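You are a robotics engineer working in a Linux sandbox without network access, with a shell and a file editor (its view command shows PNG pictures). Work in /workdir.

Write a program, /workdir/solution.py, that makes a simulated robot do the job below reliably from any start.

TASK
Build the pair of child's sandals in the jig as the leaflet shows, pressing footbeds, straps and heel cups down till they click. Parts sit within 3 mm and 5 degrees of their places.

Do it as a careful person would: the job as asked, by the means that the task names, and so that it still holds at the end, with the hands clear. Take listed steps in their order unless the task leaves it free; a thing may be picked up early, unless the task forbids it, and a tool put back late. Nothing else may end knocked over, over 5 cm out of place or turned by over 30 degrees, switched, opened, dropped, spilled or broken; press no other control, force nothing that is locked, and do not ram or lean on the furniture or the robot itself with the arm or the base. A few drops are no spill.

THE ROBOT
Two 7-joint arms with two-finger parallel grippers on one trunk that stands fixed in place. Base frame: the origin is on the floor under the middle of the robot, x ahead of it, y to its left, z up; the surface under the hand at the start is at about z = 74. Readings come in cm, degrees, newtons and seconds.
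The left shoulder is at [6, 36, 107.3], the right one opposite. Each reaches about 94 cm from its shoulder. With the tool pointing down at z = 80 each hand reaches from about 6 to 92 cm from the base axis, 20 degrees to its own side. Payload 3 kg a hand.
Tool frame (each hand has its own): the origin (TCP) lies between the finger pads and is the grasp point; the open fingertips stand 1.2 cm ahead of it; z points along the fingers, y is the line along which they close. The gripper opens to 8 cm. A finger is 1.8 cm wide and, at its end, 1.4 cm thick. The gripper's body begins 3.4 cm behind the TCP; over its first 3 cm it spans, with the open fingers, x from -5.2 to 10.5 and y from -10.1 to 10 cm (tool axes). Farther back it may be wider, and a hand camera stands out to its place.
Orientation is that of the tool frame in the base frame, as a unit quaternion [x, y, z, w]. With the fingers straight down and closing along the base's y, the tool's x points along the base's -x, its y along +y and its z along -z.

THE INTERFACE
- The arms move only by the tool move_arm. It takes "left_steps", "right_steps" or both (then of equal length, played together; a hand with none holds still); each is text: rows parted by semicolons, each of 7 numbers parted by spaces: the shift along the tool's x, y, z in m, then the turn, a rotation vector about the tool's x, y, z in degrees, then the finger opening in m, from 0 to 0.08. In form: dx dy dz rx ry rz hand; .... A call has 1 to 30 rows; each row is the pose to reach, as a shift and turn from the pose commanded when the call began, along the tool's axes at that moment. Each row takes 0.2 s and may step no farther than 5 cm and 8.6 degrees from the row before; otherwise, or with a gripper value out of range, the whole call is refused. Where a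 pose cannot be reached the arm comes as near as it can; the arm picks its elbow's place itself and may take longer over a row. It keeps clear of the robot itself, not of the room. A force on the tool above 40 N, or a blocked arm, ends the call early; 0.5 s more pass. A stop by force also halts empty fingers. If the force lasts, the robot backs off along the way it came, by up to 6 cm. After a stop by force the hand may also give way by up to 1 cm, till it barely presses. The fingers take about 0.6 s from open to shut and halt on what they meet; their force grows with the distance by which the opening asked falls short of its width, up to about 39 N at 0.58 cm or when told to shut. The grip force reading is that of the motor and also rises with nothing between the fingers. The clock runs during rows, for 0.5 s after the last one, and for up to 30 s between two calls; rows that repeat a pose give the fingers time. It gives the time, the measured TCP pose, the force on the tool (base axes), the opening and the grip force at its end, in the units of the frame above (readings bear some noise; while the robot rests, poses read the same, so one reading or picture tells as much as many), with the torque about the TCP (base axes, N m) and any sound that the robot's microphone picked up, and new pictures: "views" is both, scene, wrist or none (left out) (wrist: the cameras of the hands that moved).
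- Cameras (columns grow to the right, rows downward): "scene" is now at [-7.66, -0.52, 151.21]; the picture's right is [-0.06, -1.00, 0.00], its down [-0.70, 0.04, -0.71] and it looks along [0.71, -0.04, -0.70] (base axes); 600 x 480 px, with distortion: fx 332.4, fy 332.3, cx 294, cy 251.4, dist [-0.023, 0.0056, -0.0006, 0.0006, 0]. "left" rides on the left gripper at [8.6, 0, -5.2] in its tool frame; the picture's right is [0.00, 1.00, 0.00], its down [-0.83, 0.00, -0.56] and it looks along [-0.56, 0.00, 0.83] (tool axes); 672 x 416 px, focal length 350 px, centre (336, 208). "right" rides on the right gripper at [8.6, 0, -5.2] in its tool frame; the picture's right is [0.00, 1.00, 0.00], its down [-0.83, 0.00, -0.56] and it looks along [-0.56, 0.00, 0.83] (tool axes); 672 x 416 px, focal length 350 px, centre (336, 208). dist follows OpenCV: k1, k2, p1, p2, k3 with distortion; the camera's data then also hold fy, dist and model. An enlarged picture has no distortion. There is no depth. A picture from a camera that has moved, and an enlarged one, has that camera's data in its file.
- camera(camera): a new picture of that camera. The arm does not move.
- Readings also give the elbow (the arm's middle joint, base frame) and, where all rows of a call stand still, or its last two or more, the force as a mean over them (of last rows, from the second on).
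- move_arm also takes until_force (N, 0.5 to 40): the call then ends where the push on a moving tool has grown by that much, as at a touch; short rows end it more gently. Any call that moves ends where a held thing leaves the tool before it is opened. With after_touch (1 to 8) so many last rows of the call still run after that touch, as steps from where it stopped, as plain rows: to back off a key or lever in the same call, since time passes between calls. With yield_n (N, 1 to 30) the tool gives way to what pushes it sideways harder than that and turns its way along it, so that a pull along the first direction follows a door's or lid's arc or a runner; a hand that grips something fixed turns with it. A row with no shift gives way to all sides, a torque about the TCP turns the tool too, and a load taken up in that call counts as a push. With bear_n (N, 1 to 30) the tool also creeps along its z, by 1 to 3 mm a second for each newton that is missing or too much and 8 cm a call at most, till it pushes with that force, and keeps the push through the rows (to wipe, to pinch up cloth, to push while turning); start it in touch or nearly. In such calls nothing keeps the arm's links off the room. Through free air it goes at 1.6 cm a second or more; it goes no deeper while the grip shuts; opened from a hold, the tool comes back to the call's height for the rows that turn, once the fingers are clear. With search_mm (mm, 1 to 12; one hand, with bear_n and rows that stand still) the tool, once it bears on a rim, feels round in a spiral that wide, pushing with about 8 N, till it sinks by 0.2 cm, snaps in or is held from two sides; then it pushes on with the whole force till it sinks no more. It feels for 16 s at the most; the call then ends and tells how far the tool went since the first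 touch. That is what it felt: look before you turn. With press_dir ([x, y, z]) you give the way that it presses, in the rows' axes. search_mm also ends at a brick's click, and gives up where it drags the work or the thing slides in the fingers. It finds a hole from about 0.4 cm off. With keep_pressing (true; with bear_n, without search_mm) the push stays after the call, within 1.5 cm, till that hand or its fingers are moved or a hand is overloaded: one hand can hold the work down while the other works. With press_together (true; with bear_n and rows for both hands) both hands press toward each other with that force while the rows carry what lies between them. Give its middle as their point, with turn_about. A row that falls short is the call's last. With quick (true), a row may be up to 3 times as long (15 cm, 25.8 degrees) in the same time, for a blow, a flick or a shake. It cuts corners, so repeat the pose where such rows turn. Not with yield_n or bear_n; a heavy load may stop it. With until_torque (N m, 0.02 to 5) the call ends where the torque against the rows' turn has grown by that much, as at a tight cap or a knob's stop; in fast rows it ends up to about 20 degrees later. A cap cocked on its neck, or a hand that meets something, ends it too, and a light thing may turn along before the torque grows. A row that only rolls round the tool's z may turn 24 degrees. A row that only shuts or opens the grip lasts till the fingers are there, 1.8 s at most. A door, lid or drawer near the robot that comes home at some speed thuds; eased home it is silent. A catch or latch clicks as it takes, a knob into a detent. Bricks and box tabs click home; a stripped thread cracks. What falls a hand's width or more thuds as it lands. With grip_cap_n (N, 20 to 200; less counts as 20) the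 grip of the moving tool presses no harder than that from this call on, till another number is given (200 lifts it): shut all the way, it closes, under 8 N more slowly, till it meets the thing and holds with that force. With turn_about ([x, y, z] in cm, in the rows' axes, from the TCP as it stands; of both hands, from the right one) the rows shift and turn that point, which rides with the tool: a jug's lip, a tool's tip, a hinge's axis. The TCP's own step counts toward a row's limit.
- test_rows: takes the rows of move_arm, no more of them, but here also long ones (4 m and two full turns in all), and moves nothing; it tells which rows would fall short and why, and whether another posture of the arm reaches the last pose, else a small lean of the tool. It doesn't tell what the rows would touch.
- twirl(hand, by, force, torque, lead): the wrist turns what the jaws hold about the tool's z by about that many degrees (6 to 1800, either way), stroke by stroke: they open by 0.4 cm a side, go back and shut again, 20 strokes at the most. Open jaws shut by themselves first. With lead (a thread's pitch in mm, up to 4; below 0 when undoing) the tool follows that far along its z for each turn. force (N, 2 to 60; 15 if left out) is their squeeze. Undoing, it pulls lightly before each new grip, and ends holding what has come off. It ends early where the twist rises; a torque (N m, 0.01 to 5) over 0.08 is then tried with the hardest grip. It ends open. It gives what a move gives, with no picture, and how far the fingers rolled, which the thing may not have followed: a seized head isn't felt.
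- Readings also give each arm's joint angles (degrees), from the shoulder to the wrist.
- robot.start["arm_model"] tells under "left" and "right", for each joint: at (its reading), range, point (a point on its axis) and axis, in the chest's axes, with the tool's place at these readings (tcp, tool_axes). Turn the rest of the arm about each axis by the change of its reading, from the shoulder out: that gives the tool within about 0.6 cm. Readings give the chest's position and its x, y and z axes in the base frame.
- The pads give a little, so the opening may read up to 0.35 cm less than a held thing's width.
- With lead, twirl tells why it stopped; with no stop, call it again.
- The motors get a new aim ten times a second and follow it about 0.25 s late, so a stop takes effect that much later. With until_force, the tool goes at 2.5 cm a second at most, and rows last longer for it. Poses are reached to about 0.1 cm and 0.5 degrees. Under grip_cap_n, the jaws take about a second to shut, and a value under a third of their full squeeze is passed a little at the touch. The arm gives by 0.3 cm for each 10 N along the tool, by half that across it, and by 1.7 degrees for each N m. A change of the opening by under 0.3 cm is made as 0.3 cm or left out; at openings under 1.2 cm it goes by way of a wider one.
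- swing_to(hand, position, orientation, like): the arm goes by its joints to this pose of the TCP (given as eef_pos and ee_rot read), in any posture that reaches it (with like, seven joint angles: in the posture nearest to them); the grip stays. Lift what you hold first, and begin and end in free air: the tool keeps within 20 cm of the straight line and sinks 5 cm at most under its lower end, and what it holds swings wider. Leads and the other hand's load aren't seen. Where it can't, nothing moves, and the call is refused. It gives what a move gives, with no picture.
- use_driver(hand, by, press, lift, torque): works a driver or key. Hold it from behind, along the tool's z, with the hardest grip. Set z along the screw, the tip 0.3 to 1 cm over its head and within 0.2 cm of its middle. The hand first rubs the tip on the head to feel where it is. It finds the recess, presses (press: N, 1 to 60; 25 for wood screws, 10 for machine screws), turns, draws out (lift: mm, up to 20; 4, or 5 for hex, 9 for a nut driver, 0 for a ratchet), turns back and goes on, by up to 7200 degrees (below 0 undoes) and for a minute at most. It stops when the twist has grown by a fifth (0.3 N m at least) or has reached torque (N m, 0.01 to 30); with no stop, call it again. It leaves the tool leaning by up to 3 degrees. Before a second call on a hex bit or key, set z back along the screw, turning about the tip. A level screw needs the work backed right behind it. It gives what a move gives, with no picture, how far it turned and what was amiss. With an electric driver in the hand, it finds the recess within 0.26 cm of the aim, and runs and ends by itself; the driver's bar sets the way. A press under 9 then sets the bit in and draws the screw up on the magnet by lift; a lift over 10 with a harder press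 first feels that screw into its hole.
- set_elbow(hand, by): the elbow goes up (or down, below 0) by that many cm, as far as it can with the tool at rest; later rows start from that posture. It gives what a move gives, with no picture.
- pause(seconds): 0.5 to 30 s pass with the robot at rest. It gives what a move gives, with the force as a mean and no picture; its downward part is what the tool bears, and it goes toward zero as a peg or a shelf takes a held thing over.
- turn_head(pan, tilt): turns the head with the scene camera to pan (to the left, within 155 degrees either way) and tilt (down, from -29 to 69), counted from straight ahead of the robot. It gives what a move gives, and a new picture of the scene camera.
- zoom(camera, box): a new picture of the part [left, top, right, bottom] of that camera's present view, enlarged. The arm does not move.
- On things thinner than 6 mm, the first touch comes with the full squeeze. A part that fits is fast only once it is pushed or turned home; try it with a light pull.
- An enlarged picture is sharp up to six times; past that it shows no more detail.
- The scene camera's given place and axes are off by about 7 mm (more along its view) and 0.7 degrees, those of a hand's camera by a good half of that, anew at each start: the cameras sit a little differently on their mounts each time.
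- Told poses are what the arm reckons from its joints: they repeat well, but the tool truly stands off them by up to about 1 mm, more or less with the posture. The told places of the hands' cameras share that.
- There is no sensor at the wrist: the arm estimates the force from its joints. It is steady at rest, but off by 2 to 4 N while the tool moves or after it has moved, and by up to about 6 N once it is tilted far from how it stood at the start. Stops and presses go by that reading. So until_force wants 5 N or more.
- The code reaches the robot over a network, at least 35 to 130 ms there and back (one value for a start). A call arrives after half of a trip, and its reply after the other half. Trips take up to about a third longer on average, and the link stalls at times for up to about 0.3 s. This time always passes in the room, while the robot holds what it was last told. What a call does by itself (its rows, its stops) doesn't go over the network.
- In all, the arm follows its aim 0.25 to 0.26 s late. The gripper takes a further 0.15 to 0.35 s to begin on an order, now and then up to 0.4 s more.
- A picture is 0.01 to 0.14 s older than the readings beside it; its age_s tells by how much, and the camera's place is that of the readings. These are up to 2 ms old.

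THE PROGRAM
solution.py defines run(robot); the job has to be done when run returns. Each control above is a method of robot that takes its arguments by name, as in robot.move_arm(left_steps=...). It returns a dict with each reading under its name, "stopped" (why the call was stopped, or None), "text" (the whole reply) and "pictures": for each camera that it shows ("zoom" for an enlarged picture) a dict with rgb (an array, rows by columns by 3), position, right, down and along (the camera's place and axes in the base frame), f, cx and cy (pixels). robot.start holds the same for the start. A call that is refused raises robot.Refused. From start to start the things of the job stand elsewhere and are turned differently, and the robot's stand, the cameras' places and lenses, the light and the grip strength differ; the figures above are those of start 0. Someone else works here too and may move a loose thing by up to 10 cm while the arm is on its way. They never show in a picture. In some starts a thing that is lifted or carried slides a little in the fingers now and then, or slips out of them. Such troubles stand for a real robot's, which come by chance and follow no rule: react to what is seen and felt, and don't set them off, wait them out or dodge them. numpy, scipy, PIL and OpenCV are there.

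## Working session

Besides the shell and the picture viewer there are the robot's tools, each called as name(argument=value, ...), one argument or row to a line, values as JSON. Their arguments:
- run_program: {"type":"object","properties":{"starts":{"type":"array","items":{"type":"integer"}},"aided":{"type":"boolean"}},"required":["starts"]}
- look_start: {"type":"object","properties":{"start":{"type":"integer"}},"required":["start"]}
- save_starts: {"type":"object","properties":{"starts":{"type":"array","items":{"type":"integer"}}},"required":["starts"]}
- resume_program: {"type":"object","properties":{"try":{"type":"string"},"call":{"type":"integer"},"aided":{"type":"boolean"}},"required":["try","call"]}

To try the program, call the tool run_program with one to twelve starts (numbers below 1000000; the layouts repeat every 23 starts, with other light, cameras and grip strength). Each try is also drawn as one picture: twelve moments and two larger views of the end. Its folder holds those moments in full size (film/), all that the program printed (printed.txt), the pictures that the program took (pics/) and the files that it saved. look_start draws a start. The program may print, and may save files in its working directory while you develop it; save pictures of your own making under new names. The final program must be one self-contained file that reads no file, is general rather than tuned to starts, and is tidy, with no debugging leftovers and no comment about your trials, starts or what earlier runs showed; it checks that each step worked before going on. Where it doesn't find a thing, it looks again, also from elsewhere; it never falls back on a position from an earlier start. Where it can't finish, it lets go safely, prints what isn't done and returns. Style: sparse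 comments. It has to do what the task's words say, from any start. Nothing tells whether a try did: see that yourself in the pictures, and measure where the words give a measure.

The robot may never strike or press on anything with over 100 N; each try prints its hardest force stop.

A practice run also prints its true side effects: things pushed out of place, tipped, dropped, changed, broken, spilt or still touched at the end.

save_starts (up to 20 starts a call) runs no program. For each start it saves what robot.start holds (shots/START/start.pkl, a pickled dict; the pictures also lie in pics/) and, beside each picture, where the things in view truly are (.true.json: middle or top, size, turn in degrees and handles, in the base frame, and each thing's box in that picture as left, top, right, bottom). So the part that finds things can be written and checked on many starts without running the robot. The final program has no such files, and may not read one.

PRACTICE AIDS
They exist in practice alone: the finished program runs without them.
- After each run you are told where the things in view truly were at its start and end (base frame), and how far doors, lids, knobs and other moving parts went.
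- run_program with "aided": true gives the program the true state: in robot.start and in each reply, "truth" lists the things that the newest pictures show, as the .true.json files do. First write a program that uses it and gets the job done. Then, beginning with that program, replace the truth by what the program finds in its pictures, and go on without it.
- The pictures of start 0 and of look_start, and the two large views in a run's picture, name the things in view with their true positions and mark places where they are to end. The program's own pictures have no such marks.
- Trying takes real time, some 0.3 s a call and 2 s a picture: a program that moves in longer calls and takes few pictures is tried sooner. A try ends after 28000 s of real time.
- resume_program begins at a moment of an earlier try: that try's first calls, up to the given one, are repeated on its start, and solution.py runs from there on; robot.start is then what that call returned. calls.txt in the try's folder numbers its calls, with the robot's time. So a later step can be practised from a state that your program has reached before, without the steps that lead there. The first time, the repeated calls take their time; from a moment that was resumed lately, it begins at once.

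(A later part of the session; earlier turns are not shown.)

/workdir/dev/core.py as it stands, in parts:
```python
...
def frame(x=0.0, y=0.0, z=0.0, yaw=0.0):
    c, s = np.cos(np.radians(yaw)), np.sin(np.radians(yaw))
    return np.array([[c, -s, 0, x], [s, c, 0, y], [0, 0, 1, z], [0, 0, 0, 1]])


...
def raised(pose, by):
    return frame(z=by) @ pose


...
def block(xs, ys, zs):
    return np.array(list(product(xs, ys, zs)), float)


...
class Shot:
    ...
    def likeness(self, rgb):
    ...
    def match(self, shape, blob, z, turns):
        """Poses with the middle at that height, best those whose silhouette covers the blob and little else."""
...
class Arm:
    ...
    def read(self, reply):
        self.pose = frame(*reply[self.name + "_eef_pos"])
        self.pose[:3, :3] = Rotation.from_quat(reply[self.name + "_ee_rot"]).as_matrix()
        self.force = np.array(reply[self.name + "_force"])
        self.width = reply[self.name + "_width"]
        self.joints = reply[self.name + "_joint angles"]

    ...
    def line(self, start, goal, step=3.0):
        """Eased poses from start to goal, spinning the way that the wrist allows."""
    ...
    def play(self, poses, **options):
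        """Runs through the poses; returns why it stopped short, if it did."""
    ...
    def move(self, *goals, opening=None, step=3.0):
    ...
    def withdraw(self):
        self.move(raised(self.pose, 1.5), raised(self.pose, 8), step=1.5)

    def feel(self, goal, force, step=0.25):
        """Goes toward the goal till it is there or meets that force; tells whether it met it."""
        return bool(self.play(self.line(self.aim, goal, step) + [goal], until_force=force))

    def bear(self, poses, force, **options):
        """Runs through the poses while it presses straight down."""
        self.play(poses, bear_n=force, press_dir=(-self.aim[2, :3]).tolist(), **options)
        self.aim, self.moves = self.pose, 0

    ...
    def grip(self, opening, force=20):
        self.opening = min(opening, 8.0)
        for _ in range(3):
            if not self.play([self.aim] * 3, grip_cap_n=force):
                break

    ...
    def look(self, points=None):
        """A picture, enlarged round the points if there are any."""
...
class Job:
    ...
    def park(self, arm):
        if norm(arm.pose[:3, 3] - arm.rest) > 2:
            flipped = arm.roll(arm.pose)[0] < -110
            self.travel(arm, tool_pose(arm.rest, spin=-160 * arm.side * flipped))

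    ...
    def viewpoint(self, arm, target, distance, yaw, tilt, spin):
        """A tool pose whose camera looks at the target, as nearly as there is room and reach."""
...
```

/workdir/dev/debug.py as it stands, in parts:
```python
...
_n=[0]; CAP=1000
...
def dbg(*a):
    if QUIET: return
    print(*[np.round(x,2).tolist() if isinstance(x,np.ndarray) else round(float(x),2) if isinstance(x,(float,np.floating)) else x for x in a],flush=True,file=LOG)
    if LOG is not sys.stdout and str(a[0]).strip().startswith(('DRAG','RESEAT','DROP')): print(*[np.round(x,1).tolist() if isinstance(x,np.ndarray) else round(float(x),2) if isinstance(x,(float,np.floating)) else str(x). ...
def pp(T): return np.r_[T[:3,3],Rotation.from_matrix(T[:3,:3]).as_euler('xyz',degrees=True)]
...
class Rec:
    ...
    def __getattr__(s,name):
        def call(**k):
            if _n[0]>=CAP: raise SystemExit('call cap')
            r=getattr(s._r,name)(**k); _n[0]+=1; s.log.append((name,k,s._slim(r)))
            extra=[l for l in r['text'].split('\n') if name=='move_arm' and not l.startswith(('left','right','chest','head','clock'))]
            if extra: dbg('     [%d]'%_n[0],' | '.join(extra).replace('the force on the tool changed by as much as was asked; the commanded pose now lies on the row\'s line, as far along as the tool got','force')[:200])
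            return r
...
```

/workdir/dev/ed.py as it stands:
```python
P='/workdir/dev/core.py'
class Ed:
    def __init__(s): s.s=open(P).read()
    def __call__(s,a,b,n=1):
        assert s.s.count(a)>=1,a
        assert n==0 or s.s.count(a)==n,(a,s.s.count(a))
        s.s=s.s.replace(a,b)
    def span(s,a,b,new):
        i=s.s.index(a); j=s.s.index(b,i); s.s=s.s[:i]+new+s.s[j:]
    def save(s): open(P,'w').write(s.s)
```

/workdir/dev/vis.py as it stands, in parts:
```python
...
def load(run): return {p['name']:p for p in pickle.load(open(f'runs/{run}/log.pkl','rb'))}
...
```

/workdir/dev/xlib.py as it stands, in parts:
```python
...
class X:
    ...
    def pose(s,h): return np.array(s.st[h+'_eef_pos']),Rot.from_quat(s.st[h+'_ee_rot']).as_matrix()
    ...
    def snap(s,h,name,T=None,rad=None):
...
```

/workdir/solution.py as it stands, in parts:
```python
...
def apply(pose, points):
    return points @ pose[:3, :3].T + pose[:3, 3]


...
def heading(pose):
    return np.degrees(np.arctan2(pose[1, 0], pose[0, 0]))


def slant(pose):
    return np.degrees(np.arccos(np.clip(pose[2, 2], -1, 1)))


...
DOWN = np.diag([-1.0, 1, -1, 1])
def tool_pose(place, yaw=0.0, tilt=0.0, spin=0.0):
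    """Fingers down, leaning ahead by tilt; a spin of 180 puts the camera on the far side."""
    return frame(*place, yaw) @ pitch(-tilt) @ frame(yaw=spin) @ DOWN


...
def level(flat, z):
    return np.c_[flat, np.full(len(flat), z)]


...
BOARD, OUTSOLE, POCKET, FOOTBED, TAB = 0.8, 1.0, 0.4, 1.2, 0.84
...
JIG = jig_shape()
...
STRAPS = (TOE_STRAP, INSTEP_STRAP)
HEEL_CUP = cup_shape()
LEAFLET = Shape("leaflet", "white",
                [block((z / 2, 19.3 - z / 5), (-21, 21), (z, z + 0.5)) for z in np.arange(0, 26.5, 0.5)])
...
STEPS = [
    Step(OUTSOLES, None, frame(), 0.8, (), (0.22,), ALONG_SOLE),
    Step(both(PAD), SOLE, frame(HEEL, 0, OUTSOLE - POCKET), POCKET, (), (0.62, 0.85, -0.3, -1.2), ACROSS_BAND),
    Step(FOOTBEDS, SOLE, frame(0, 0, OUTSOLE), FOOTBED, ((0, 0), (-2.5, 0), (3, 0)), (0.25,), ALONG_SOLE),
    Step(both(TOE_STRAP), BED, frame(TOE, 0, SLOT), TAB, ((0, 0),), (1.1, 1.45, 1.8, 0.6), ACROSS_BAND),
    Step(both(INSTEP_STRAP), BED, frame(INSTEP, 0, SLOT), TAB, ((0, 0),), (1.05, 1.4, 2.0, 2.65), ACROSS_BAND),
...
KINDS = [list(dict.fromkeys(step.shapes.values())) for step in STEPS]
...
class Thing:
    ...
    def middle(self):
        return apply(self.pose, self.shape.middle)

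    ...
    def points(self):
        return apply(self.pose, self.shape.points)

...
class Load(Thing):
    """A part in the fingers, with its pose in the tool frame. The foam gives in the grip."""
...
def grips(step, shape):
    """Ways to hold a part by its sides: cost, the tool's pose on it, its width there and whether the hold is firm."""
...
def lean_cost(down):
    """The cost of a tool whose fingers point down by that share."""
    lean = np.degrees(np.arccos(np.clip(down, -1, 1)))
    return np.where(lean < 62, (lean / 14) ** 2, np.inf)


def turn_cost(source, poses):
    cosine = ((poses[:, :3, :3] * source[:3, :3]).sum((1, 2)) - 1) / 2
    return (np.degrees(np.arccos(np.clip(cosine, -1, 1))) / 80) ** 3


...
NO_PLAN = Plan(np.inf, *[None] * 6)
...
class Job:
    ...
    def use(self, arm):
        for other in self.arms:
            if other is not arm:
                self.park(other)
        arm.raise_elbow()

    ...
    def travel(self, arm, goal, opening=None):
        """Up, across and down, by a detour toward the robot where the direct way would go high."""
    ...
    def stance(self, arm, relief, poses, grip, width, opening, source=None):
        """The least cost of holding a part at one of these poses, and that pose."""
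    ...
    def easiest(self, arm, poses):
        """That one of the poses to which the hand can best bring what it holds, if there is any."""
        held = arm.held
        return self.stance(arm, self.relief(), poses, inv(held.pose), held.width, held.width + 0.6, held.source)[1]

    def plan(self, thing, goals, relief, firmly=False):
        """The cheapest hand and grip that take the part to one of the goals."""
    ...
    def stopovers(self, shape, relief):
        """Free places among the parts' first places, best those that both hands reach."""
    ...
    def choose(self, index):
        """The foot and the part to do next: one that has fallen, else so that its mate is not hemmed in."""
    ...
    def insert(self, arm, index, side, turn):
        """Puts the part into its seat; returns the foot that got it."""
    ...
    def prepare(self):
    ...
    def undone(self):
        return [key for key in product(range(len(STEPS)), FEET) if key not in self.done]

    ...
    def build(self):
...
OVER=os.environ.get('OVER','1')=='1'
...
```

View /tmp/m.png

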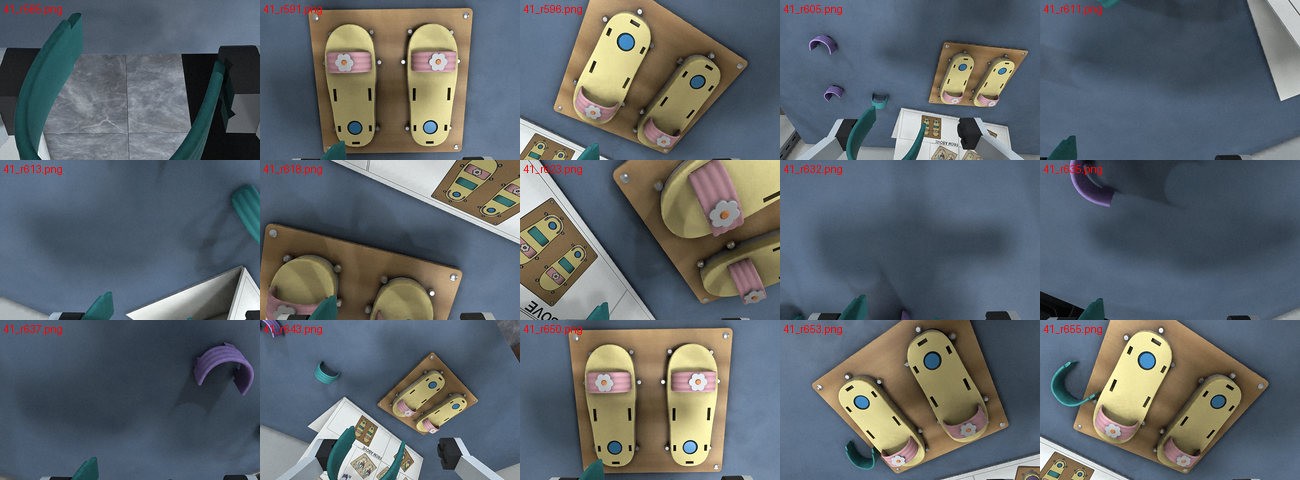

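```bash
cd /workdir && grep -H "^TROUBLE" runs/02[0-6]_*/log.txt | grep -v "does not lie\|test drop\|026_start41.*\(limit\|short\)" | sed 's/runs.//; s/.log.txt:TROUBLE//; s/; the commanded pose is now the measured one//; s/hand was stopped: stopped in row [0-9]* (.* hand)//' | cut -c1-110; python3 - <<'EOF'
import glob,re,numpy as np
W=[]
for f in sorted(glob.glob('runs/02[0-6]_*/log.txt')):
    part=''
    for l in open(f):
        if l.startswith('PLAN'): part=l; first=True
        m=re.match(r'\s+grip 2 (\[.*\]) (\S+) (\S+) (\S+)',l)
        if m and 'instep' in part and first:
            first=False; v=eval(m.group(1)); W.append((float(m.group(4)),float(m.group(2)),v[0],v[2],v[4]))
W=np.array(W); print(len(W)); print(np.percentile(W,[0,5,25,50,75,95,100],axis=0).round(2))
EOF
ls runs/007*; grep -i -A12 "instep" runs/007*/printed.txt | cut -c1-160 | head -30
```

```text
020_start11 the left footbed is not where it was 210
020_start11 the left footbed is not where it was 249
020_start11 the left footbed is not where it was 304
020_start11 the left footbed is not where it was 325
020_start11 the left footbed is not where it was 348
020_start11 the left footbed is not where it was 371
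020_start11 the left footbed is not where it was 393
020_start11 the right : the held thing left the tool 413
020_start11 the left footbed is not where it was 463
020_start11 the left footbed is not where it was 485
020_start11 the left footbed is not where it was 505
020_start14 the left : the arm was blocked 190
020_start14 the left : the held thing left the tool 274
020_start14 the right : the held thing left the tool 385
020_start14 the right : the held thing left the tool 451
020_start16 the left hand fell short 249
020_start8 the right : the held thing left the tool 242
020_start8 the right : the held thing left the tool 394
020_start8 the right : the held thing left the tool 452
020_start8 the heel cup would not go in 486
022_start11 the left footbed is not seen in its seat 170
022_start11 the left sandal had left its place 186
022_start11 the right : the held thing left the tool 317
022_start11 the right : the held thing left the tool 354
022_start11 the left instep strap was not found 479
022_start11 the left instep strap was not found 540
022_start11 the left instep strap was not found 600
022_start11 the left instep strap was not found 665
022_start11 the left instep strap was not found 735
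022_start11 the left instep strap was not found 800
022_start11 the left instep strap was not found 866
022_start11 the left instep strap was not found 934
022_start11 the left instep strap was not found 999
023_start21 the left : the held thing left the tool 96
024_start24 the right : the held thing left the tool 380
025_start29 the toe strap has to change hands 203
025_start33 the fingers met something beside the right outsole 71
026_start41 the right outsole is not in the fingers as it should be 102
026_start41 the instep strap is not in the fingers as it should be 579
026_start41 the instep strap is not where it was 598
026_start42 the right : the held thing left the tool 421
026_start43 the right : the held thing left the tool 632
66
[[ 2.23  0.22 -0.19 -0.04 -9.7 ]
 [ 4.64  0.83 -0.11 -0.02 -4.58]
 [ 4.7   0.97 -0.05  0.02 -1.36]
 [ 4.7   0.98 -0.03  0.04 -0.46]
 [ 4.72  0.99  0.    0.07  0.  ]
 [ 4.73  1.    0.1   0.18  0.36]
 [ 4.93  1.    0.19  0.38  7.44]]
calls.txt
dbg
film.png
printed.txt
rec.pkl
solution.py
   instep strap [83.06, -18.4, 76.44] 25.45 0.79
   instep strap [89.79, -29.4, 76.36] 41.13 0.77
   heel cup [73.84, -38.59, 75.89] 6.71 0.84
   heel cup [81.86, -36.66, 75.91] 35.25 0.84
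PLAN right outsole 0.84 [-1.0, -0.09, 1.42, 180.0, 0.0, 180.0] 5.93
pick right outsole left [65.97, 17.27, 74.15, -0.04, 0.27, 5.92] 0.99 [65.98, 17.25, 74.09, -0.1, 0.11, 5.95] 0.95
   ask 6.33 width 6.3 force 0.1 [-1.0, -0.9, -0.5] 43
   ask 5.93 width 5.91 force 0.9 [-0.9, -1.0, -0.1] 45
     [46] stopped in row 3 (left hand): the held thing left the tool; the commanded pose is now the measured one
   ask 5.63 width 4.92 force 7.9 [-0.5, -0.9, -0.3] 46
     [47] stopped in row 4 (left hand): the held thing left the tool; the commanded pose is now the measured one
   ask 5.33 width 5.35 force 2.5 [-1.0, -1.2, 0.3] 47
     [49] stopped in row 3 (left hand): the held thing left the tool; the commanded pose is now the measured one
   ask 5.03 width 4.98 force 6.8 [-0.9, -1.2, -0.3] 49
--
PLAN instep strap 1.47 [-0.05, 0.0, 2.44, 180.0, 10.0, 180.0] 4.81
pick instep strap right [83.08, -18.38, 74.08, 0.03, -0.01, 23.59] 0.87 [83.14, -18.34, 74.01, -0.04, 0.17, 23.6] 0.94
   ask 5.21 width 5.21 force 0.1 [0.6, -0.9, -0.3] 110
   ask 4.81 width 4.82 force 0.5 [0.6, -0.9, -0.2] 112
   ask 4.51 width 4.59 force 0.4 [0.9, -1.0, -0.6] 113
   ask 4.21 width 4.16 force 0.0 [0.9, -1.0, -0.8] 114
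   ask 3.91 width 3.8 force 0.4 [0.8, -1.0, -0.7] 116
   ask 3.51 width 3.33 force 2.2 [0.8, -1.0, -0.6] 117
   ask 3.01 width 2.84 force 3.1 [0.8, -1.1, -0.7] 118
   ask 0 width 2.15 force 33.1 [0.8, -1.0, -0.7] 119
x
[2.9, 55.3, 14.3, 69.6, -13.0, 46.9, -5.3] clock: 178.3
left_eef_pos: [60.06, 38.97, 96.21]
left_ee_rot: [-0.001, 1.0, 0.002, 0.0]
```

```bash
cd /workdir && cat dev/resume.py && cat > dev/x_wipe.py <<'EOF'
def bare_job(robot,run_):
    import types
    st=pickle.load(open('/workdir/runs/%s/rec.pkl'%run_,'rb'))[0][2]
    st['pictures']={k:{**p,'rgb':cv2.imdecode(p['rgb'],1)} for k,p in st['pictures'].items()}
    rec=Rec(robot); now=robot.start; rec.start={**st,**{k:v for k,v in now.items() if k!='pictures'}}
    return Job(rec)
def run(robot):
    job=bare_job(robot,'026_start41'); arm=job.arms[1]
    def pic(name):
        s=arm.look(); cv2.imwrite(name+'.png',s.rgb[...,::-1].astype('u1')); n=int(s.likeness(s.rgb)['teal'][200:].sum()); print(name,n,arm.width,arm.pose[:3,3].round(1)); return n
    top=arm.pose.copy(); low=raised(top,77.5-top[2,3])
    pic('a')
    arm.move(low,opening=8); arm.feel(raised(low,-3),8); print('touch',arm.pose[2,3]); arm.move(raised(arm.pose,0.3)); arm.move(top)
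    if pic('b')<1500: return
    arm.move(low); arm.grip(0); pic('c'); arm.grip(8); arm.move(top)
    if pic('d')<1500: return
    arm.move(raised(low,2)); a=arm.aim
    arm.play([raised(a,12),raised(a,12),a,a,raised(a,12),raised(a,12),a,a],quick=True); arm.move(top)
    pic('e')
EOF
python3 dev/build.py dev/x_wipe.py
```

```text
class Resumed:
    def __init__(s,robot):
        s.r=robot; s.Refused=robot.Refused; s.i=0
        s.log=pickle.load(open('/workdir/runs/%s/rec.pkl'%RUN,'rb'))[:NCALL+1]
        for _,_,r in s.log:
            for p in r['pictures'].values(): p['rgb']=cv2.imdecode(p['rgb'],1)
        s.start=s.log[0][2]
    def __getattr__(s,name):
        def call(**k):
            global QUIET
            s.i+=1; QUIET=s.i<NCALL-6
            if s.i>NCALL: return getattr(s.r,name)(**k)
            assert s.log[s.i][0]==name,('diverged',s.i,name,s.log[s.i][0])
            return s.log[s.i][2]
        return call
_run2=run
def run(robot): _run2(Resumed(robot))
```

resume_program(
  try="026_start41",
  call=588,
)

```text
start 41: the program ran to its end; ended at 1372 s after 16 calls; force stops 1, the hardest at 40 N; side effects: sd instep left is still touched; picture: runs/027_start41/film.png
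truly, at the start (base frame, cm): white left-foot outsole middle [72.7, 15.3, 74.8], turned -100.0 degrees; blue heel pad middle [59.7, 12.0, 74.8], turned -127.0 degrees; white right-foot outsole middle [71.9, 3.1, 74.8], turned -115.0 degrees; blue heel pad middle [75.3, 25.4, 74.8], turned -66.0 degrees; yellow left-foot footbed middle [62.5, -28.7, 74.6], turned -111.0 degrees; pink toe strap middle [85.3, 15.2, 75.9], turned -89.0 degrees; teal instep strap middle [77.5, -28.9, 76.4], turned -134.0 degrees; purple heel cup middle [62.1, -51.5, 75.7], turned -104.0 degrees; yellow right-foot footbed middle [62.7, -41.1, 74.6], turned -82.0 degrees; pink toe strap middle [84.1, 1.8, 75.9], turned -89.0 degrees; teal instep strap middle [79.9, -41.2, 76.4], turned -97.0 degrees; purple heel cup middle [76.9, -54.5, 75.7], turned -70.0 degrees; door lever middle [45.5, 57.6, 102.1], turned to -0.0 degrees (shut 0.0, open 40.0); sandal leaflet middle [100.4, -17.4, 87.3], turned -106.0 degrees
truly, at the end (base frame, cm): white left-foot outsole middle [74.5, -9.3, 75.6], turned -96.0 degrees; blue heel pad middle [68.1, -18.9, 76.2], turned -153.0 degrees; white right-foot outsole middle [73.3, -19.6, 75.6], turned -97.0 degrees; blue heel pad middle [69.4, -8.8, 76.2], turned -80.0 degrees; yellow left-foot footbed middle [74.5, -9.3, 76.4], turned -96.0 degrees; pink toe strap middle [78.1, -9.8, 78.1], turned -96.0 degrees; teal instep strap middle [59.9, 13.8, 85.1], turned -102.0 degrees; purple heel cup middle [62.1, -51.5, 75.7], turned -104.0 degrees; yellow right-foot footbed middle [73.3, -19.6, 76.4], turned -97.0 degrees; pink toe strap middle [76.9, -20.0, 78.1], turned -97.0 degrees; door lever middle [45.5, 57.6, 102.1], turned to -0.0 degrees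 (shut 0.0, open 40.0)
truly, parts that move: door lever turns from 0 (shut) to 40 (open) degrees: -0 at the start, -0 to -0 on the way, -0 at the end
a 7110 6.7 [59.9 12.  84.6]
touch 76.56
b 7492 8.0 [59.9 11.9 84.5]
c 5727 5.24 [60.  12.  77.5]
d 7052 7.94 [59.9 12.  84.6]
e 7136 7.94 [59.9 12.  84.6]
```

```bash
cd /workdir && python3 - <<'EOF'
s=open('dev/x_wipe.py').read()
s=s[:s.index("    arm.move(low,opening=8)")]+'''    for dx in 4,-4:
        arm.move(low,opening=8); arm.feel(raised(low,-3),5); print('touch',arm.pose[2,3])
        arm.bear(arm.line(arm.aim,arm.aim@frame(dx),0.3),5); print(arm.pose[:3,3],arm.force); pic('w%d'%dx); arm.withdraw()
        if pic('b%d'%dx)<1500: return
'''
open('dev/x_wipe.py','w').write(s)
EOF
python3 dev/build.py dev/x_wipe.py
```

```text
(no output)
```

resume_program(
  try="026_start41",
  call=588,
)

```text
start 41: the program ran to its end; ended at 1372 s after 13 calls; force stops 0; side effects: sd instep left is still touched; picture: runs/028_start41/film.png
truly, at the start (base frame, cm): white left-foot outsole middle [72.7, 15.3, 74.8], turned -100.0 degrees; blue heel pad middle [59.7, 12.0, 74.8], turned -127.0 degrees; white right-foot outsole middle [71.9, 3.1, 74.8], turned -115.0 degrees; blue heel pad middle [75.3, 25.4, 74.8], turned -66.0 degrees; yellow left-foot footbed middle [62.5, -28.7, 74.6], turned -111.0 degrees; pink toe strap middle [85.3, 15.2, 75.9], turned -89.0 degrees; teal instep strap middle [77.5, -28.9, 76.4], turned -134.0 degrees; purple heel cup middle [62.1, -51.5, 75.7], turned -104.0 degrees; yellow right-foot footbed middle [62.7, -41.1, 74.6], turned -82.0 degrees; pink toe strap middle [84.1, 1.8, 75.9], turned -89.0 degrees; teal instep strap middle [79.9, -41.2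, 76.4], turned -97.0 degrees; purple heel cup middle [76.9, -54.5, 75.7], turned -70.0 degrees; door lever middle [45.5, 57.6, 102.1], turned to -0.0 degrees (shut 0.0, open 40.0); sandal leaflet middle [100.4, -17.4, 87.3], turned -106.0 degrees
truly, at the end (base frame, cm): yellow left-foot footbed middle [74.5, -9.3, 76.4], turned -96.0 degrees; pink toe strap middle [78.1, -9.8, 78.1], turned -96.0 degrees; teal instep strap middle [56.1, 14.3, 84.8], turned -102.0 degrees; purple heel cup middle [62.1, -51.5, 75.7], turned -104.0 degrees; yellow right-foot footbed middle [73.3, -19.6, 76.4], turned -97.0 degrees; pink toe strap middle [76.9, -20.0, 78.1], turned -97.0 degrees; door lever middle [45.5, 57.6, 102.1], turned to -0.0 degrees (shut 0.0, open 40.0)
truly, parts that move: door lever turns from 0 (shut) to 40 (open) degrees: -0 at the start, -0 to -0 on the way, -0 at the end
a 7107 6.7 [59.9 12.  84.6]
touch 76.55
[63.77 11.62 76.52] [-1.6  0.7  7.8]
w4 7236 8.0 [63.8 11.6 76.5]
b4 6843 8.0 [63.8 11.6 84.4]
touch 76.56
[56.24 12.5  76.52] [4.4 0.5 7.4]
w-4 6925 8.0 [56.2 12.5 76.5]
b-4 7004 8.0 [56.1 12.5 84.3]
```

```bash
cd /workdir && python3 - <<'EOF'
s=open('dev/x_wipe.py').read()
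s=s[:s.index("    for dx in 4,-4:")]+'''    h=job.arms[0]; ims=[]
    for yaw,tilt in (-90,55),(-50,55):
        h.move(job.viewpoint(h,top[:3,3],26,yaw,tilt,0),opening=8); ims.append(cv2.resize(h.look(top[:3,3]+block((-3,3),(-4,5),(-3,4))).rgb[...,::-1].astype('u1'),(450,400)))
    job.park(h); ims.append(cv2.resize(arm.look(top[:3,3]+block((-2,2),(-4,5),(-3,4))).rgb[...,::-1].astype('u1'),(600,400))); cv2.imwrite('side.png',np.hstack(ims))
    arm.move(low); arm.grip(0,200); pic('c'); arm.grip(8); arm.move(top)
    if pic('d')<1500: return
    for f in 15,25:
        arm.move(low,opening=8); arm.feel(raised(low,-4),f); print('touch',arm.pose[2,3]); arm.withdraw()
        if pic('p%d'%f)<1500: return
'''
open('dev/x_wipe.py','w').write(s)
EOF
python3 dev/build.py dev/x_wipe.py
```

```text
(no output)
```

resume_program(
  try="026_start41",
  call=588,
)

```text
start 41: the program ran to its end; ended at 1388 s after 21 calls; force stops 0; side effects: sd instep left is still touched; picture: runs/029_start41/film.png
truly, at the start (base frame, cm): white left-foot outsole middle [72.7, 15.3, 74.8], turned -100.0 degrees; blue heel pad middle [59.7, 12.0, 74.8], turned -127.0 degrees; white right-foot outsole middle [71.9, 3.1, 74.8], turned -115.0 degrees; blue heel pad middle [75.3, 25.4, 74.8], turned -66.0 degrees; yellow left-foot footbed middle [62.5, -28.7, 74.6], turned -111.0 degrees; pink toe strap middle [85.3, 15.2, 75.9], turned -89.0 degrees; teal instep strap middle [77.5, -28.9, 76.4], turned -134.0 degrees; purple heel cup middle [62.1, -51.5, 75.7], turned -104.0 degrees; yellow right-foot footbed middle [62.7, -41.1, 74.6], turned -82.0 degrees; pink toe strap middle [84.1, 1.8, 75.9], turned -89.0 degrees; teal instep strap middle [79.9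, -41.2, 76.4], turned -97.0 degrees; purple heel cup middle [76.9, -54.5, 75.7], turned -70.0 degrees; door lever middle [45.5, 57.6, 102.1], turned to -0.0 degrees (shut 0.0, open 40.0); sandal leaflet middle [100.4, -17.4, 87.3], turned -106.0 degrees
truly, at the end (base frame, cm): white left-foot outsole middle [74.5, -9.3, 75.6], turned -96.0 degrees; blue heel pad middle [68.1, -18.9, 76.2], turned -153.0 degrees; white right-foot outsole middle [73.3, -19.6, 75.6], turned -97.0 degrees; blue heel pad middle [69.4, -8.8, 76.2], turned -80.0 degrees; yellow left-foot footbed middle [74.5, -9.3, 76.4], turned -96.0 degrees; pink toe strap middle [78.1, -9.8, 78.1], turned -96.0 degrees; teal instep strap middle [60.1, 14.6, 84.6], turned -102.0 degrees; purple heel cup middle [62.1, -51.5, 75.7], turned -104.0 degrees; yellow right-foot footbed middle [73.3, -19.6, 76.4], turned -97.0 degrees; pink toe strap middle [76.9, -20.0, 78.1], turned -97.0 degrees; teal instep strap middle [79.9, -41.2, 76.4], turned -97.0 degrees; door lever middle [45.5, 57.6, 102.1], turned to -0.0 degrees (shut 0.0, open 40.0)
truly, parts that move: door lever turns from 0 (shut) to 40 (open) degrees: -0 at the start, -0 to -0 on the way, -0 at the end
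a 7107 6.7 [59.9 12.  84.6]
c 5841 5.24 [59.9 12.  77.4]
d 7192 8.0 [59.9 12.  84.5]
touch 76.5
p15 7102 8.0 [60.1 12.6 84.4]
touch 76.41
p25 6860 8.0 [60.2 12.9 84.2]
```

View /workdir/runs/029_start41/side.png

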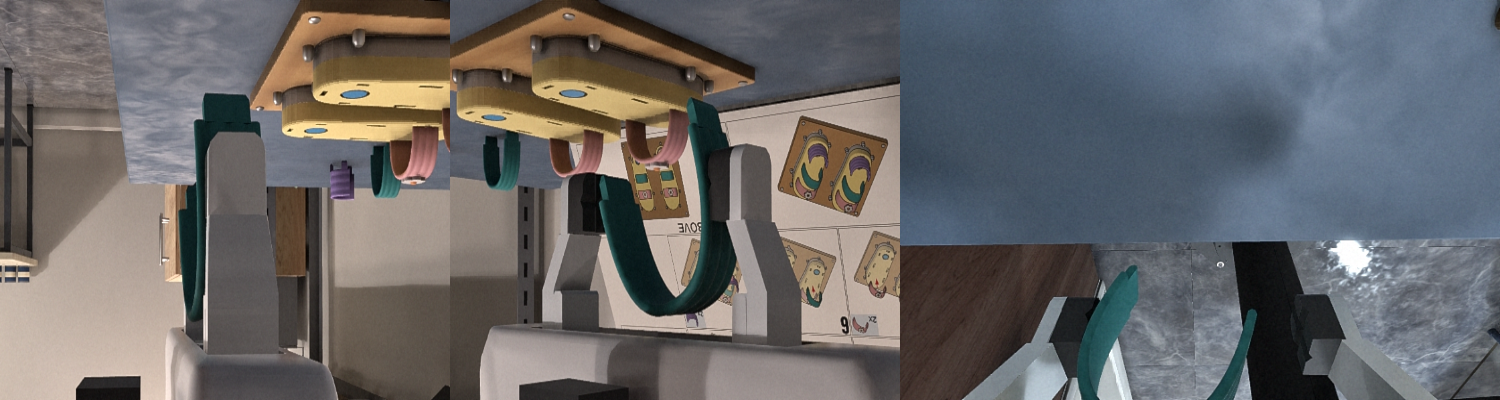

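```bash
cd /workdir && python3 - <<'EOF'
s=open('dev/x_wipe.py').read()
s=s[:s.index("    h=job.arms[0]")]+'''    for dx,dy in (0,3),(0,-3),(3,0),(-3,0):
        arm.move(low,opening=8); arm.feel(raised(low,-3),5); print('touch',arm.pose[2,3])
        arm.bear([arm.aim]*3+arm.line(arm.aim,arm.aim@frame(dx,dy),0.3),14); print(arm.pose[:3,3],arm.force); arm.withdraw()
        if pic('b%d%d'%(dx,dy))<1500: return
'''
open('dev/x_wipe.py','w').write(s)
EOF
python3 dev/build.py dev/x_wipe.py
```

```text
(no output)
```

resume_program(
  try="026_start41",
  call=588,
)

```text
start 41: the program ran to its end; ended at 1389 s after 21 calls; force stops 1, the hardest at 40 N; side effects: none; picture: runs/030_start41/film.png
truly, at the start (base frame, cm): white left-foot outsole middle [72.7, 15.3, 74.8], turned -100.0 degrees; blue heel pad middle [59.7, 12.0, 74.8], turned -127.0 degrees; white right-foot outsole middle [71.9, 3.1, 74.8], turned -115.0 degrees; blue heel pad middle [75.3, 25.4, 74.8], turned -66.0 degrees; yellow left-foot footbed middle [62.5, -28.7, 74.6], turned -111.0 degrees; pink toe strap middle [85.3, 15.2, 75.9], turned -89.0 degrees; teal instep strap middle [77.5, -28.9, 76.4], turned -134.0 degrees; purple heel cup middle [62.1, -51.5, 75.7], turned -104.0 degrees; yellow right-foot footbed middle [62.7, -41.1, 74.6], turned -82.0 degrees; pink toe strap middle [84.1, 1.8, 75.9], turned -89.0 degrees; teal instep strap middle [79.9, -41.2, 76.4], turned -97.0 degrees; purple heel cup middle [76.9, -54.5, 75.7], turned -70.0 degrees; door lever middle [45.5, 57.6, 102.1], turned to -0.0 degrees (shut 0.0, open 40.0); sandal leaflet middle [100.4, -17.4, 87.3], turned -106.0 degrees
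truly, at the end (base frame, cm): yellow left-foot footbed middle [74.5, -9.3, 76.4], turned -96.0 degrees; pink toe strap middle [78.1, -9.8, 78.1], turned -96.0 degrees; teal instep strap middle [56.2, 13.6, 75.1], turned -102.0 degrees; purple heel cup middle [62.1, -51.5, 75.7], turned -104.0 degrees; yellow right-foot footbed middle [73.3, -19.6, 76.4], turned -97.0 degrees; pink toe strap middle [76.9, -20.0, 78.1], turned -97.0 degrees; door lever middle [45.5, 57.6, 102.1], turned to -0.0 degrees (shut 0.0, open 40.0)
truly, parts that move: door lever turns from 0 (shut) to 40 (open) degrees: -0 at the start, -0 to -0 on the way, -0 at the end
a 7109 6.7 [59.9 12.  84.6]
touch 76.55
[59.68  9.37 76.45] [ 1.3  1.9 15.3]
b03 6947 8.0 [59.6  9.2 83.5]
touch 76.58
[60.39 15.05 76.22] [-6.  -9.3 17.4]
b0-3 6108 8.0 [60.3 15.  83.3]
touch 76.55
[62.73 12.31 76.34] [-3.3  6.7 12.5]
b30 6169 8.0 [62.9 11.9 83.5]
touch 76.56
[59.36 12.42 76.1 ] [ 2.  -0.9  0.3]
b-30 3849 8.0 [59.4 12.5 84.2]
```

```bash
cd /workdir && cat > /tmp/e6.py <<'EOF'
import sys,re; sys.path.insert(0,'/workdir/dev')
from ed import Ed
e=Ed()
e('''        self.use(arm)
        self.travel(arm, raised(tool, 2))
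        arm.grip(opening)
        arm.move(raised(tool, 1))
''','''        self.use(arm)
        arm.grip(opening)
        self.travel(arm, raised(tool, 2))
        arm.move(raised(tool, 1))
''')
e('''        arm.feel(raised(tool, -0.6), 5, 0.12)
        arm.bear(''','''        arm.shunned.append(tool)
        arm.feel(raised(tool, -0.6), 5, 0.12)
        arm.bear(''')
e('''GRIPS = {shape: grips(step, shape) for step, shapes in zip(STEPS, KINDS) for shape in shapes}
''','''def pinches(shape):
    """Ways to hold a strap or cup by its wall."""
    ways = []
    for piece in shape.pieces:
        if piece[:, 2].min() > TAB / 2:
            along, _, normal = np.linalg.svd(piece - piece.mean(0))[2]
            wall = frame(*piece.mean(0))
            wall[:3, :3] = np.stack([along, normal, np.cross(along, normal)], 1)
            for tilt, spin, (cost, short) in product(range(0, 360, 15), (0, 180), ((0, 0.9), (2, 1.4))):
                ways.append((cost, wall @ tool_pose((0, 0, 0), 0, tilt, spin) @ frame(z=-short), WALL_ROOM, False))
    return [np.array(column) for column in zip(*ways)]


WALL_ROOM = 1.7
GRIPS = {shape: grips(step, shape) for step, shapes in zip(STEPS, KINDS) for shape in shapes}
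PINCHES = {shape: pinches(shape) for shape in (*STRAPS, HEEL_CUP)}
''')
e('''    def plan(self, thing, goals, relief, firmly=False):''','''    def plan(self, thing, goals, relief, firmly=False, ways=GRIPS):''')
e('''firm = GRIPS[thing.shape]''','''firm = ways[thing.shape]''')
e('''                plan = self.plan(thing, [raised(pose, self.floor + 0.3 - apply(pose, thing.shape.points)[:, 2].min())
                                         for pose in poses], relief)
                if plan.arm:
                    return plan
        return NO_PLAN
''','''                plan = self.plan(thing, self.grounded(thing.shape, poses), relief)
                if plan.arm:
                    return plan
        if not spots or thing.shape not in PINCHES:
            return NO_PLAN
        # Pinched by its wall, it can at least be laid square in free room.
        square = frame(yaw=90 - heading(thing.pose @ frame(yaw=90))) @ frame(*-thing.middle) @ thing.pose
        poses = [spot @ frame(yaw=yaw) @ square for spot, yaw in product(spots, (0, 180))]
        return self.plan(thing, self.grounded(thing.shape, poses), self.relief(), ways=PINCHES)

    def grounded(self, shape, poses):
        return [raised(pose, self.floor + 0.3 - apply(pose, shape.points)[:, 2].min()) for pose in poses]
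''')
e('''        if not 0.3 < arm.width / plan.width < 1.35:
''','''        width = 0 if plan.width == WALL_ROOM else plan.width
        if width and not 0.3 < arm.width / width < 1.35:
''')
e('''Load(shape, inv(arm.pose) @ source, plan.width, source)''','''Load(shape, inv(arm.pose) @ source, width, source)''')
e('''        return min(1.0, (arm.width + 0.06) / self.width + self.bias)
''','''        return min(1.0, (arm.width + 0.06) / self.width + self.bias) if self.width else 1.0
''')
e('''    """A part in the fingers, with its pose in the tool frame. The foam gives in the grip."""''','''    """A part in the fingers, with its pose in the tool frame and the width of foam that gives between them."""''')
e('''self.width > 0.3 * self.held.width''','''abs(self.width) >= 0.3 * self.held.width''')
e('''    def recover(self):
''','''    def wipe(self, arm):
        """Feels for a part that clings to a finger and rubs it off on a free piece of the table."""
        for way in ((-3, 0), (0, -3), (3, 0), (0, 3)) * 2:
            arm.grip(0)
            if arm.width < 0.5:
                break
            self.use(arm)
            relief, grip = self.relief(), tool_pose((0, 0, 1.5))
            spots = self.stopovers(HEEL_CUP, relief, 6) or self.stopovers(HEEL_CUP, relief, 4)
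            poses = [spot @ frame(yaw=yaw) for spot, yaw in product(spots, (0, 180))]
            _, spot = self.stance(arm, relief, poses, grip, 0, 8, arm.pose @ DOWN)
            if spot is None:
                break
            dbg("WIPE", arm.name, arm.width, spot[:3, 3], _n[0])  #DBG
            self.travel(arm, raised(spot @ grip, 4))
            arm.grip(8)
            if arm.feel(spot @ grip, 5):
                arm.bear([arm.aim] * 3 + arm.line(arm.aim, arm.aim @ frame(*way), 0.3), 13)
            arm.withdraw()
        arm.grip(8)

    def recover(self):
''')
e('''            arm.held = None

    def shift_sandal''','''            arm.held = None
        for arm in self.arms:
            with suppress(*self.troubles):
                self.wipe(arm)

    def shift_sandal''')
e('''    def stopovers(self, shape, relief):''','''    def stopovers(self, shape, relief, margin=2.4):''')
e('''level(shape.points[::3, :2], 0)), 2.4) > -0.1''','''level(shape.points[::3, :2], 0)), margin) > -0.1''')
e('''        best, tools = (np.inf, None), np.array(poses) @ grip
        least = lean_cost(-tools[:, 2, 2])
        if source is not None:
            least += turn_cost(source, np.array(poses))
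''','''        best, poses = (np.inf, None), np.reshape(poses, (-1, 4, 4))
        tools = poses @ grip
        least = lean_cost(-tools[:, 2, 2]) + (0 if source is None else turn_cost(source, poses))
''')
e('''        spot = self.easiest(arm, spots) if spots else None
''','''        spot = self.easiest(arm, spots)
''')
e.save()
EOF
python3 /tmp/e6.py; sed -i "s/startswith(('DRAG','RESEAT','DROP'))/startswith(('DRAG','RESEAT','DROP','WIPE'))/; s/not l.startswith(('left','right','chest','head','clock'))/not l.startswith(('left','right','chest','head','clock','stops so'))/" dev/debug.py
cat > dev/snap.py <<'EOF'
"""snap.py RUN N: replays RUN with its own solution.py for N calls and saves the job's knowledge to dev/snap.pkl (for dev/x_snap.py)"""
import sys,os,pickle,cv2,gc
os.environ['OVER']='0'; os.makedirs('/tmp/rp',exist_ok=True); os.chdir('/tmp/rp')
RUN,N=sys.argv[1],int(sys.argv[2]); g={'__name__':'s'}; exec(open('/workdir/runs/%s/solution.py'%RUN).read(),g); g['QUIET']=True; g['print']=lambda *a,**k:None
log=pickle.load(open('/workdir/runs/%s/rec.pkl'%RUN,'rb'))[:N+1]
def dec(r): return {**r,'pictures':{k:{**p,'rgb':cv2.imdecode(p['rgb'],1)} for k,p in r['pictures'].items()}}
class End(BaseException): pass
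class R:
    Refused=type('Refused',(Exception,),{}); start=dec(log[0][2]); i=0
    def __getattr__(s,name):
        def call(**k):
            s.i+=1
            if s.i>N: raise End
            assert log[s.i][0]==name,(s.i,name); return dec(log[s.i][2])
        return call
job=g['Job'](R())
try: job.build()
except End: pass
T=lambda t:(t.shape.name,t.pose,t.quality)
pickle.dump(dict(start=R.start,plain={k:getattr(job,k) for k in('floor','room','field','done','waiting','swapped')},jig=T(job.jig),leaflet=T(job.leaflet),loose=[T(t) for t in job.loose],placed={k:T(t) for k,t in job.placed.items()},arms=[(a.mount,a.aim,a.opening) for a in job.arms]),open('/workdir/dev/snap.pkl','wb'))
print([(t.shape.name,t.middle.round(1).tolist()) for t in job.loose],job.undone()[:1])
EOF
cat > dev/x_snap.py <<'EOF'
_S=pickle.load(open('/workdir/dev/snap.pkl','rb')); _shapes={s.name:s for s in [JIG,LEAFLET,*GRIPS]}
def _prep(self):
    T=lambda t:Thing(_shapes[t[0]],t[1],t[2])
    self.__dict__.update(_S['plain']); self.jig,self.leaflet=T(_S['jig']),T(_S['leaflet']); self.loose=[T(t) for t in _S['loose']]; self.placed={k:T(t) for k,t in _S['placed'].items()}
    for a,v in zip(self.arms,_S['arms']): a.mount,a.aim,a.opening=v
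Job.prepare=_prep
class _Snap:
    def __init__(s,r): s.r=r; s.start={**_S['start'],**{k:v for k,v in r.start.items() if k!='pictures'}}
    def __getattr__(s,n): return getattr(s.r,n)
_run3=run
def run(robot): _run3(_Snap(robot))
EOF
python3 dev/snap.py 026_start41 669 2>&1 | tail -2; python3 dev/build.py dev/x_snap.py; cd /tmp/rp && OVER=0 REPLAY=1 python3 - <<'EOF'
import types,time
exec(open('/workdir/solution.py').read())
job=Job(types.SimpleNamespace(start=_S['start'],Refused=KeyError)); job.prepare()
for _ in range(3):
    t=time.time(); side,thing,plan,direct=job.choose(4); print(side,direct,plan.cost,plan.width,plan.arm and plan.arm.name,time.time()-t)
    if not plan.arm or direct: break
    print(pp(plan.source@plan.grip).round(1),pp(plan.goal@plan.grip).round(1),slant(plan.goal)); thing.pose=raised(plan.goal,-0.3)
EOF
```

```text
[('instep strap', [80.0, -41.3, 76.3]), ('heel cup', [62.0, -51.5, 75.7]), ('heel cup', [76.7, -54.4, 75.7])] [(4, 1)]
-1 True 0.7108746282678677 4.731999999999999 right 0.022381067276000977
```

```bash
cd /workdir && python3 dev/snap.py 026_start41 672 2>&1 | tail -1; cat > dev/t_snap.py <<'EOF'
import types,time,os,sys
os.environ.update(OVER='0',REPLAY='1'); os.chdir('/tmp/rp')
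exec(open('/workdir/solution.py').read())
job=Job(types.SimpleNamespace(start=_S['start'],Refused=KeyError)); job.prepare()
for _ in range(4):
    t=time.time(); side,thing,plan,direct=job.choose(job.undone()[0][0]); print(side,direct,plan.cost,plan.width,plan.arm and plan.arm.name,time.time()-t)
    if not plan.arm or direct: break
    print(pp(plan.source@plan.grip).round(1),pp(plan.goal@plan.grip).round(1),slant(plan.goal)); thing.pose=raised(plan.goal,-0.3)
EOF
python3 dev/t_snap.py
```

```text
[('instep strap', [80.0, -41.3, 76.3]), ('heel cup', [62.0, -51.5, 75.7]), ('heel cup', [76.7, -54.4, 75.7])] [(4, 1)]
-1 True 0.7108746282678677 4.731999999999999 right 0.02658677101135254
```

```bash
cd /workdir && python3 dev/snap.py 026_start42 444 2>&1 | tail -1; python3 dev/t_snap.py; cp dev/snap.pkl dev/snap42.pkl; python3 dev/snap.py 026_start41 670 2>&1 | tail -1; python3 dev/t_snap.py; cp dev/snap.pkl dev/snap41b.pkl
```

```text
[('heel cup', [87.1, -38.8, 75.7]), ('heel cup', [75.0, -29.3, 75.7])] [(5, 1)]
1 False 3.0433457565809645 1.7 right 0.37547731399536133
[  76.1  -30.1   76.2  179.7    0.2 -114.7] [  61.2  -18.8   76.5  179.7    0.2 -110.5] 179.62622001842348
1 False 46.1265121370015 4.505 left 0.451038122177124
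[ 58.9 -17.9  75.9 179.7  29.7 175.5] [ 56.4  14.1  76.9 180.  -60.  175.6] 90.0
1 False 25.104968840641533 4.482 left 1.0328869819641113
[ 55.   14.2  76.6 180.  -55.   -4.4] [ 60.3   6.   77.  180.   35.   -4.4] 0.0
1 True 0.8435772904790206 4.482 right 0.060482025146484375
[('instep strap', [80.0, -41.3, 76.3]), ('heel cup', [62.0, -51.5, 75.7]), ('heel cup', [76.7, -54.4, 75.7]), ('instep strap', [75.3, -26.6, 75.6])] [(4, 1)]
1 False 5.200181204882023 1.7 right 1.1609528064727783
[  77.5  -27.1   77.1 -178.6   -2.9 -104.5] [  62.1   12.6   77.3 -178.6   -2.9  -76.6] 92.8660520829035
1 False 21.153795839211334 4.8149999999999995 right 1.3255579471588135
[  59.6   11.9   76.2 -168.1    2.9   -6.2] [ 58.6   5.9  76.7 180.  -55.   -6.8] 35.0
1 True 4.107553854788941 4.731999999999999 right 0.06258988380432129
```

resume_program(
  try="026_start41",
  call=669,
)

```text
start 41: the program ran to its end; ended at 1896 s after 160 calls; force stops 0; side effects: none; picture: runs/031_start41/film.png
truly, at the start (base frame, cm): white left-foot outsole middle [72.7, 15.3, 74.8], turned -100.0 degrees; blue heel pad middle [59.7, 12.0, 74.8], turned -127.0 degrees; white right-foot outsole middle [71.9, 3.1, 74.8], turned -115.0 degrees; blue heel pad middle [75.3, 25.4, 74.8], turned -66.0 degrees; yellow left-foot footbed middle [62.5, -28.7, 74.6], turned -111.0 degrees; pink toe strap middle [85.3, 15.2, 75.9], turned -89.0 degrees; teal instep strap middle [77.5, -28.9, 76.4], turned -134.0 degrees; purple heel cup middle [62.1, -51.5, 75.7], turned -104.0 degrees; yellow right-foot footbed middle [62.7, -41.1, 74.6], turned -82.0 degrees; pink toe strap middle [84.1, 1.8, 75.9], turned -89.0 degrees; teal instep strap middle [79.9, -41.2, 76.4],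 turned -97.0 degrees; purple heel cup middle [76.9, -54.5, 75.7], turned -70.0 degrees; door lever middle [45.5, 57.6, 102.1], turned to -0.0 degrees (shut 0.0, open 40.0); sandal leaflet middle [100.4, -17.4, 87.3], turned -106.0 degrees
truly, at the end (base frame, cm): white left-foot outsole middle [74.5, -9.2, 75.6], turned -96.0 degrees; blue heel pad middle [68.1, -18.9, 76.2], turned -154.0 degrees; white right-foot outsole middle [73.2, -19.6, 75.6], turned -97.0 degrees; blue heel pad middle [69.3, -8.8, 76.2], turned -80.0 degrees; yellow left-foot footbed middle [74.5, -9.2, 76.4], turned -96.0 degrees; pink toe strap middle [78.1, -9.6, 78.1], turned -96.0 degrees; teal instep strap middle [73.9, -9.2, 78.6], turned 84.0 degrees; purple heel cup middle [68.4, -8.6, 77.9], turned -96.0 degrees; yellow right-foot footbed middle [73.2, -19.6, 76.4], turned -97.0 degrees; pink toe strap middle [76.8, -20.0, 78.1], turned -97.0 degrees; teal instep strap middle [72.6, -19.5, 78.6], turned -97.0 degrees; purple heel cup middle [67.2, -18.8, 77.9], turned -97.0 degrees; door lever middle [45.5, 57.6, 102.1], turned to -0.0 degrees (shut 0.0, open 40.0)
truly, parts that move: door lever turns from 0 (shut) to 40 (open) degrees: -0 at the start, -0 to -0 on the way, -0 at the end; door turns from 0 (shut) to 100 (open) degrees: 0 at the start, 0 to 0 on the way, 0 at the end
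cpu 23 calls 160
```

```bash
cd /workdir && grep "^PLAN\|^TROUBLE\|^DRAG\|^EXAMINED\|^RIGHTING\|limit\|gripped" runs/031_start41/log.txt | cut -c1-170; cp dev/snap42.pkl dev/snap.pkl
```

```text
EXAMINED instep strap [75.35, -27.04, 76.12] 3 instep strap [73.38, -25.33, 75.73, 103.69, 77.71, 69.32] 0.97 7
PLAN instep strap 1 5.31 False right [-0.9, 3.1, 70.52, -90.0] 3.1 7
RIGHTING 92.89 92.89 False
  gripped [-0.02, -0.05, 0.02, 0.05, -0.01, 1.86] 0.96 0.4 0.01
EXAMINED instep strap [56.11, -17.85, 75.54] 3 instep strap [53.59, -17.46, 75.16, -145.04, 89.92, -150.81] 0.99 31
PLAN instep strap 1 29.82 True right [-0.56, 2.53, 45.0, 180.0] 6.13 31
RIGHTING 90.06 0.0 True
  gripped [-0.02, 0.01, -0.06, -0.24, -0.34, 0.23] 0.97 2.29 -0.01
PLAN instep strap -1 1.74 True right [0.05, 2.39, 10.0, -0.0] 6.13 63
  gripped [-0.02, 0.01, -0.02, 0.04, 0.19, 0.15] 1.0 2.26 -0.0
PLAN heel cup 1 0.74 True right [-0.3, 2.7, 0.0, 180.0] 5.88 96
  gripped [0.06, -0.01, -0.01, -0.01, 0.07, -0.15] 1.0 3.53 -0.03
PLAN heel cup -1 0.58 True right [-0.3, 2.7, 0.0, 180.0] 5.88 121
  gripped [0.09, -0.01, -0.01, 0.08, 0.09, -0.81] 0.99 3.32 -0.01
```

resume_program(
  try="026_start42",
  call=444,
)

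```text
start 42: the program ran to its end; ended at 1108 s after 136 calls; force stops 1, the hardest at 74 N; side effects: none; picture: runs/032_start42/film.png
truly, at the start (base frame, cm): white left-foot outsole middle [66.3, 14.9, 74.8], turned -104.0 degrees; blue heel pad middle [62.5, 25.6, 74.8], turned -90.0 degrees; white right-foot outsole middle [73.8, 2.9, 74.8], turned -94.0 degrees; blue heel pad middle [78.9, 12.2, 74.8], turned -87.0 degrees; yellow left-foot footbed middle [68.9, -29.2, 74.6], turned -75.0 degrees; pink toe strap middle [81.1, 19.6, 75.9], turned -60.0 degrees; teal instep strap middle [81.8, -34.1, 76.4], turned -91.0 degrees; purple heel cup middle [64.3, -50.2, 75.7], turned -101.0 degrees; yellow right-foot footbed middle [69.6, -40.8, 74.6], turned -103.0 degrees; pink toe strap middle [85.0, 5.3, 75.9], turned -97.0 degrees; teal instep strap middle [81.8, -41.5, 76.4], turned -83.0 degrees; purple heel cup middle [87.3, -38.9, 75.7], turned -114.0 degrees; door lever middle [44.6, 57.7, 102.1], turned to -0.0 degrees (shut 0.0, open 40.0)
truly, at the end (base frame, cm): white left-foot outsole middle [76.3, -7.9, 75.6], turned -95.0 degrees; blue heel pad middle [70.4, -17.8, 76.2], turned -82.0 degrees; white right-foot outsole middle [75.6, -18.3, 75.6], turned -95.0 degrees; blue heel pad middle [71.1, -7.5, 76.2], turned -60.0 degrees; yellow left-foot footbed middle [76.3, -7.9, 76.4], turned -95.0 degrees; pink toe strap middle [79.9, -8.2, 78.1], turned -95.0 degrees; teal instep strap middle [75.7, -7.9, 78.6], turned -95.0 degrees; purple heel cup middle [70.2, -7.4, 77.9], turned -95.0 degrees; yellow right-foot footbed middle [75.6, -18.3, 76.4], turned -95.0 degrees; pink toe strap middle [79.2, -18.5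, 78.1], turned -96.0 degrees; teal instep strap middle [75.0, -18.2, 78.6], turned -95.0 degrees; purple heel cup middle [69.5, -17.7, 77.9], turned -94.0 degrees; door lever middle [44.6, 57.7, 102.1], turned to -0.0 degrees (shut 0.0, open 40.0)
truly, parts that move: door lever turns from 0 (shut) to 40 (open) degrees: -0 at the start, -0 to -0 on the way, -0 at the end
cpu 27 calls 136
```

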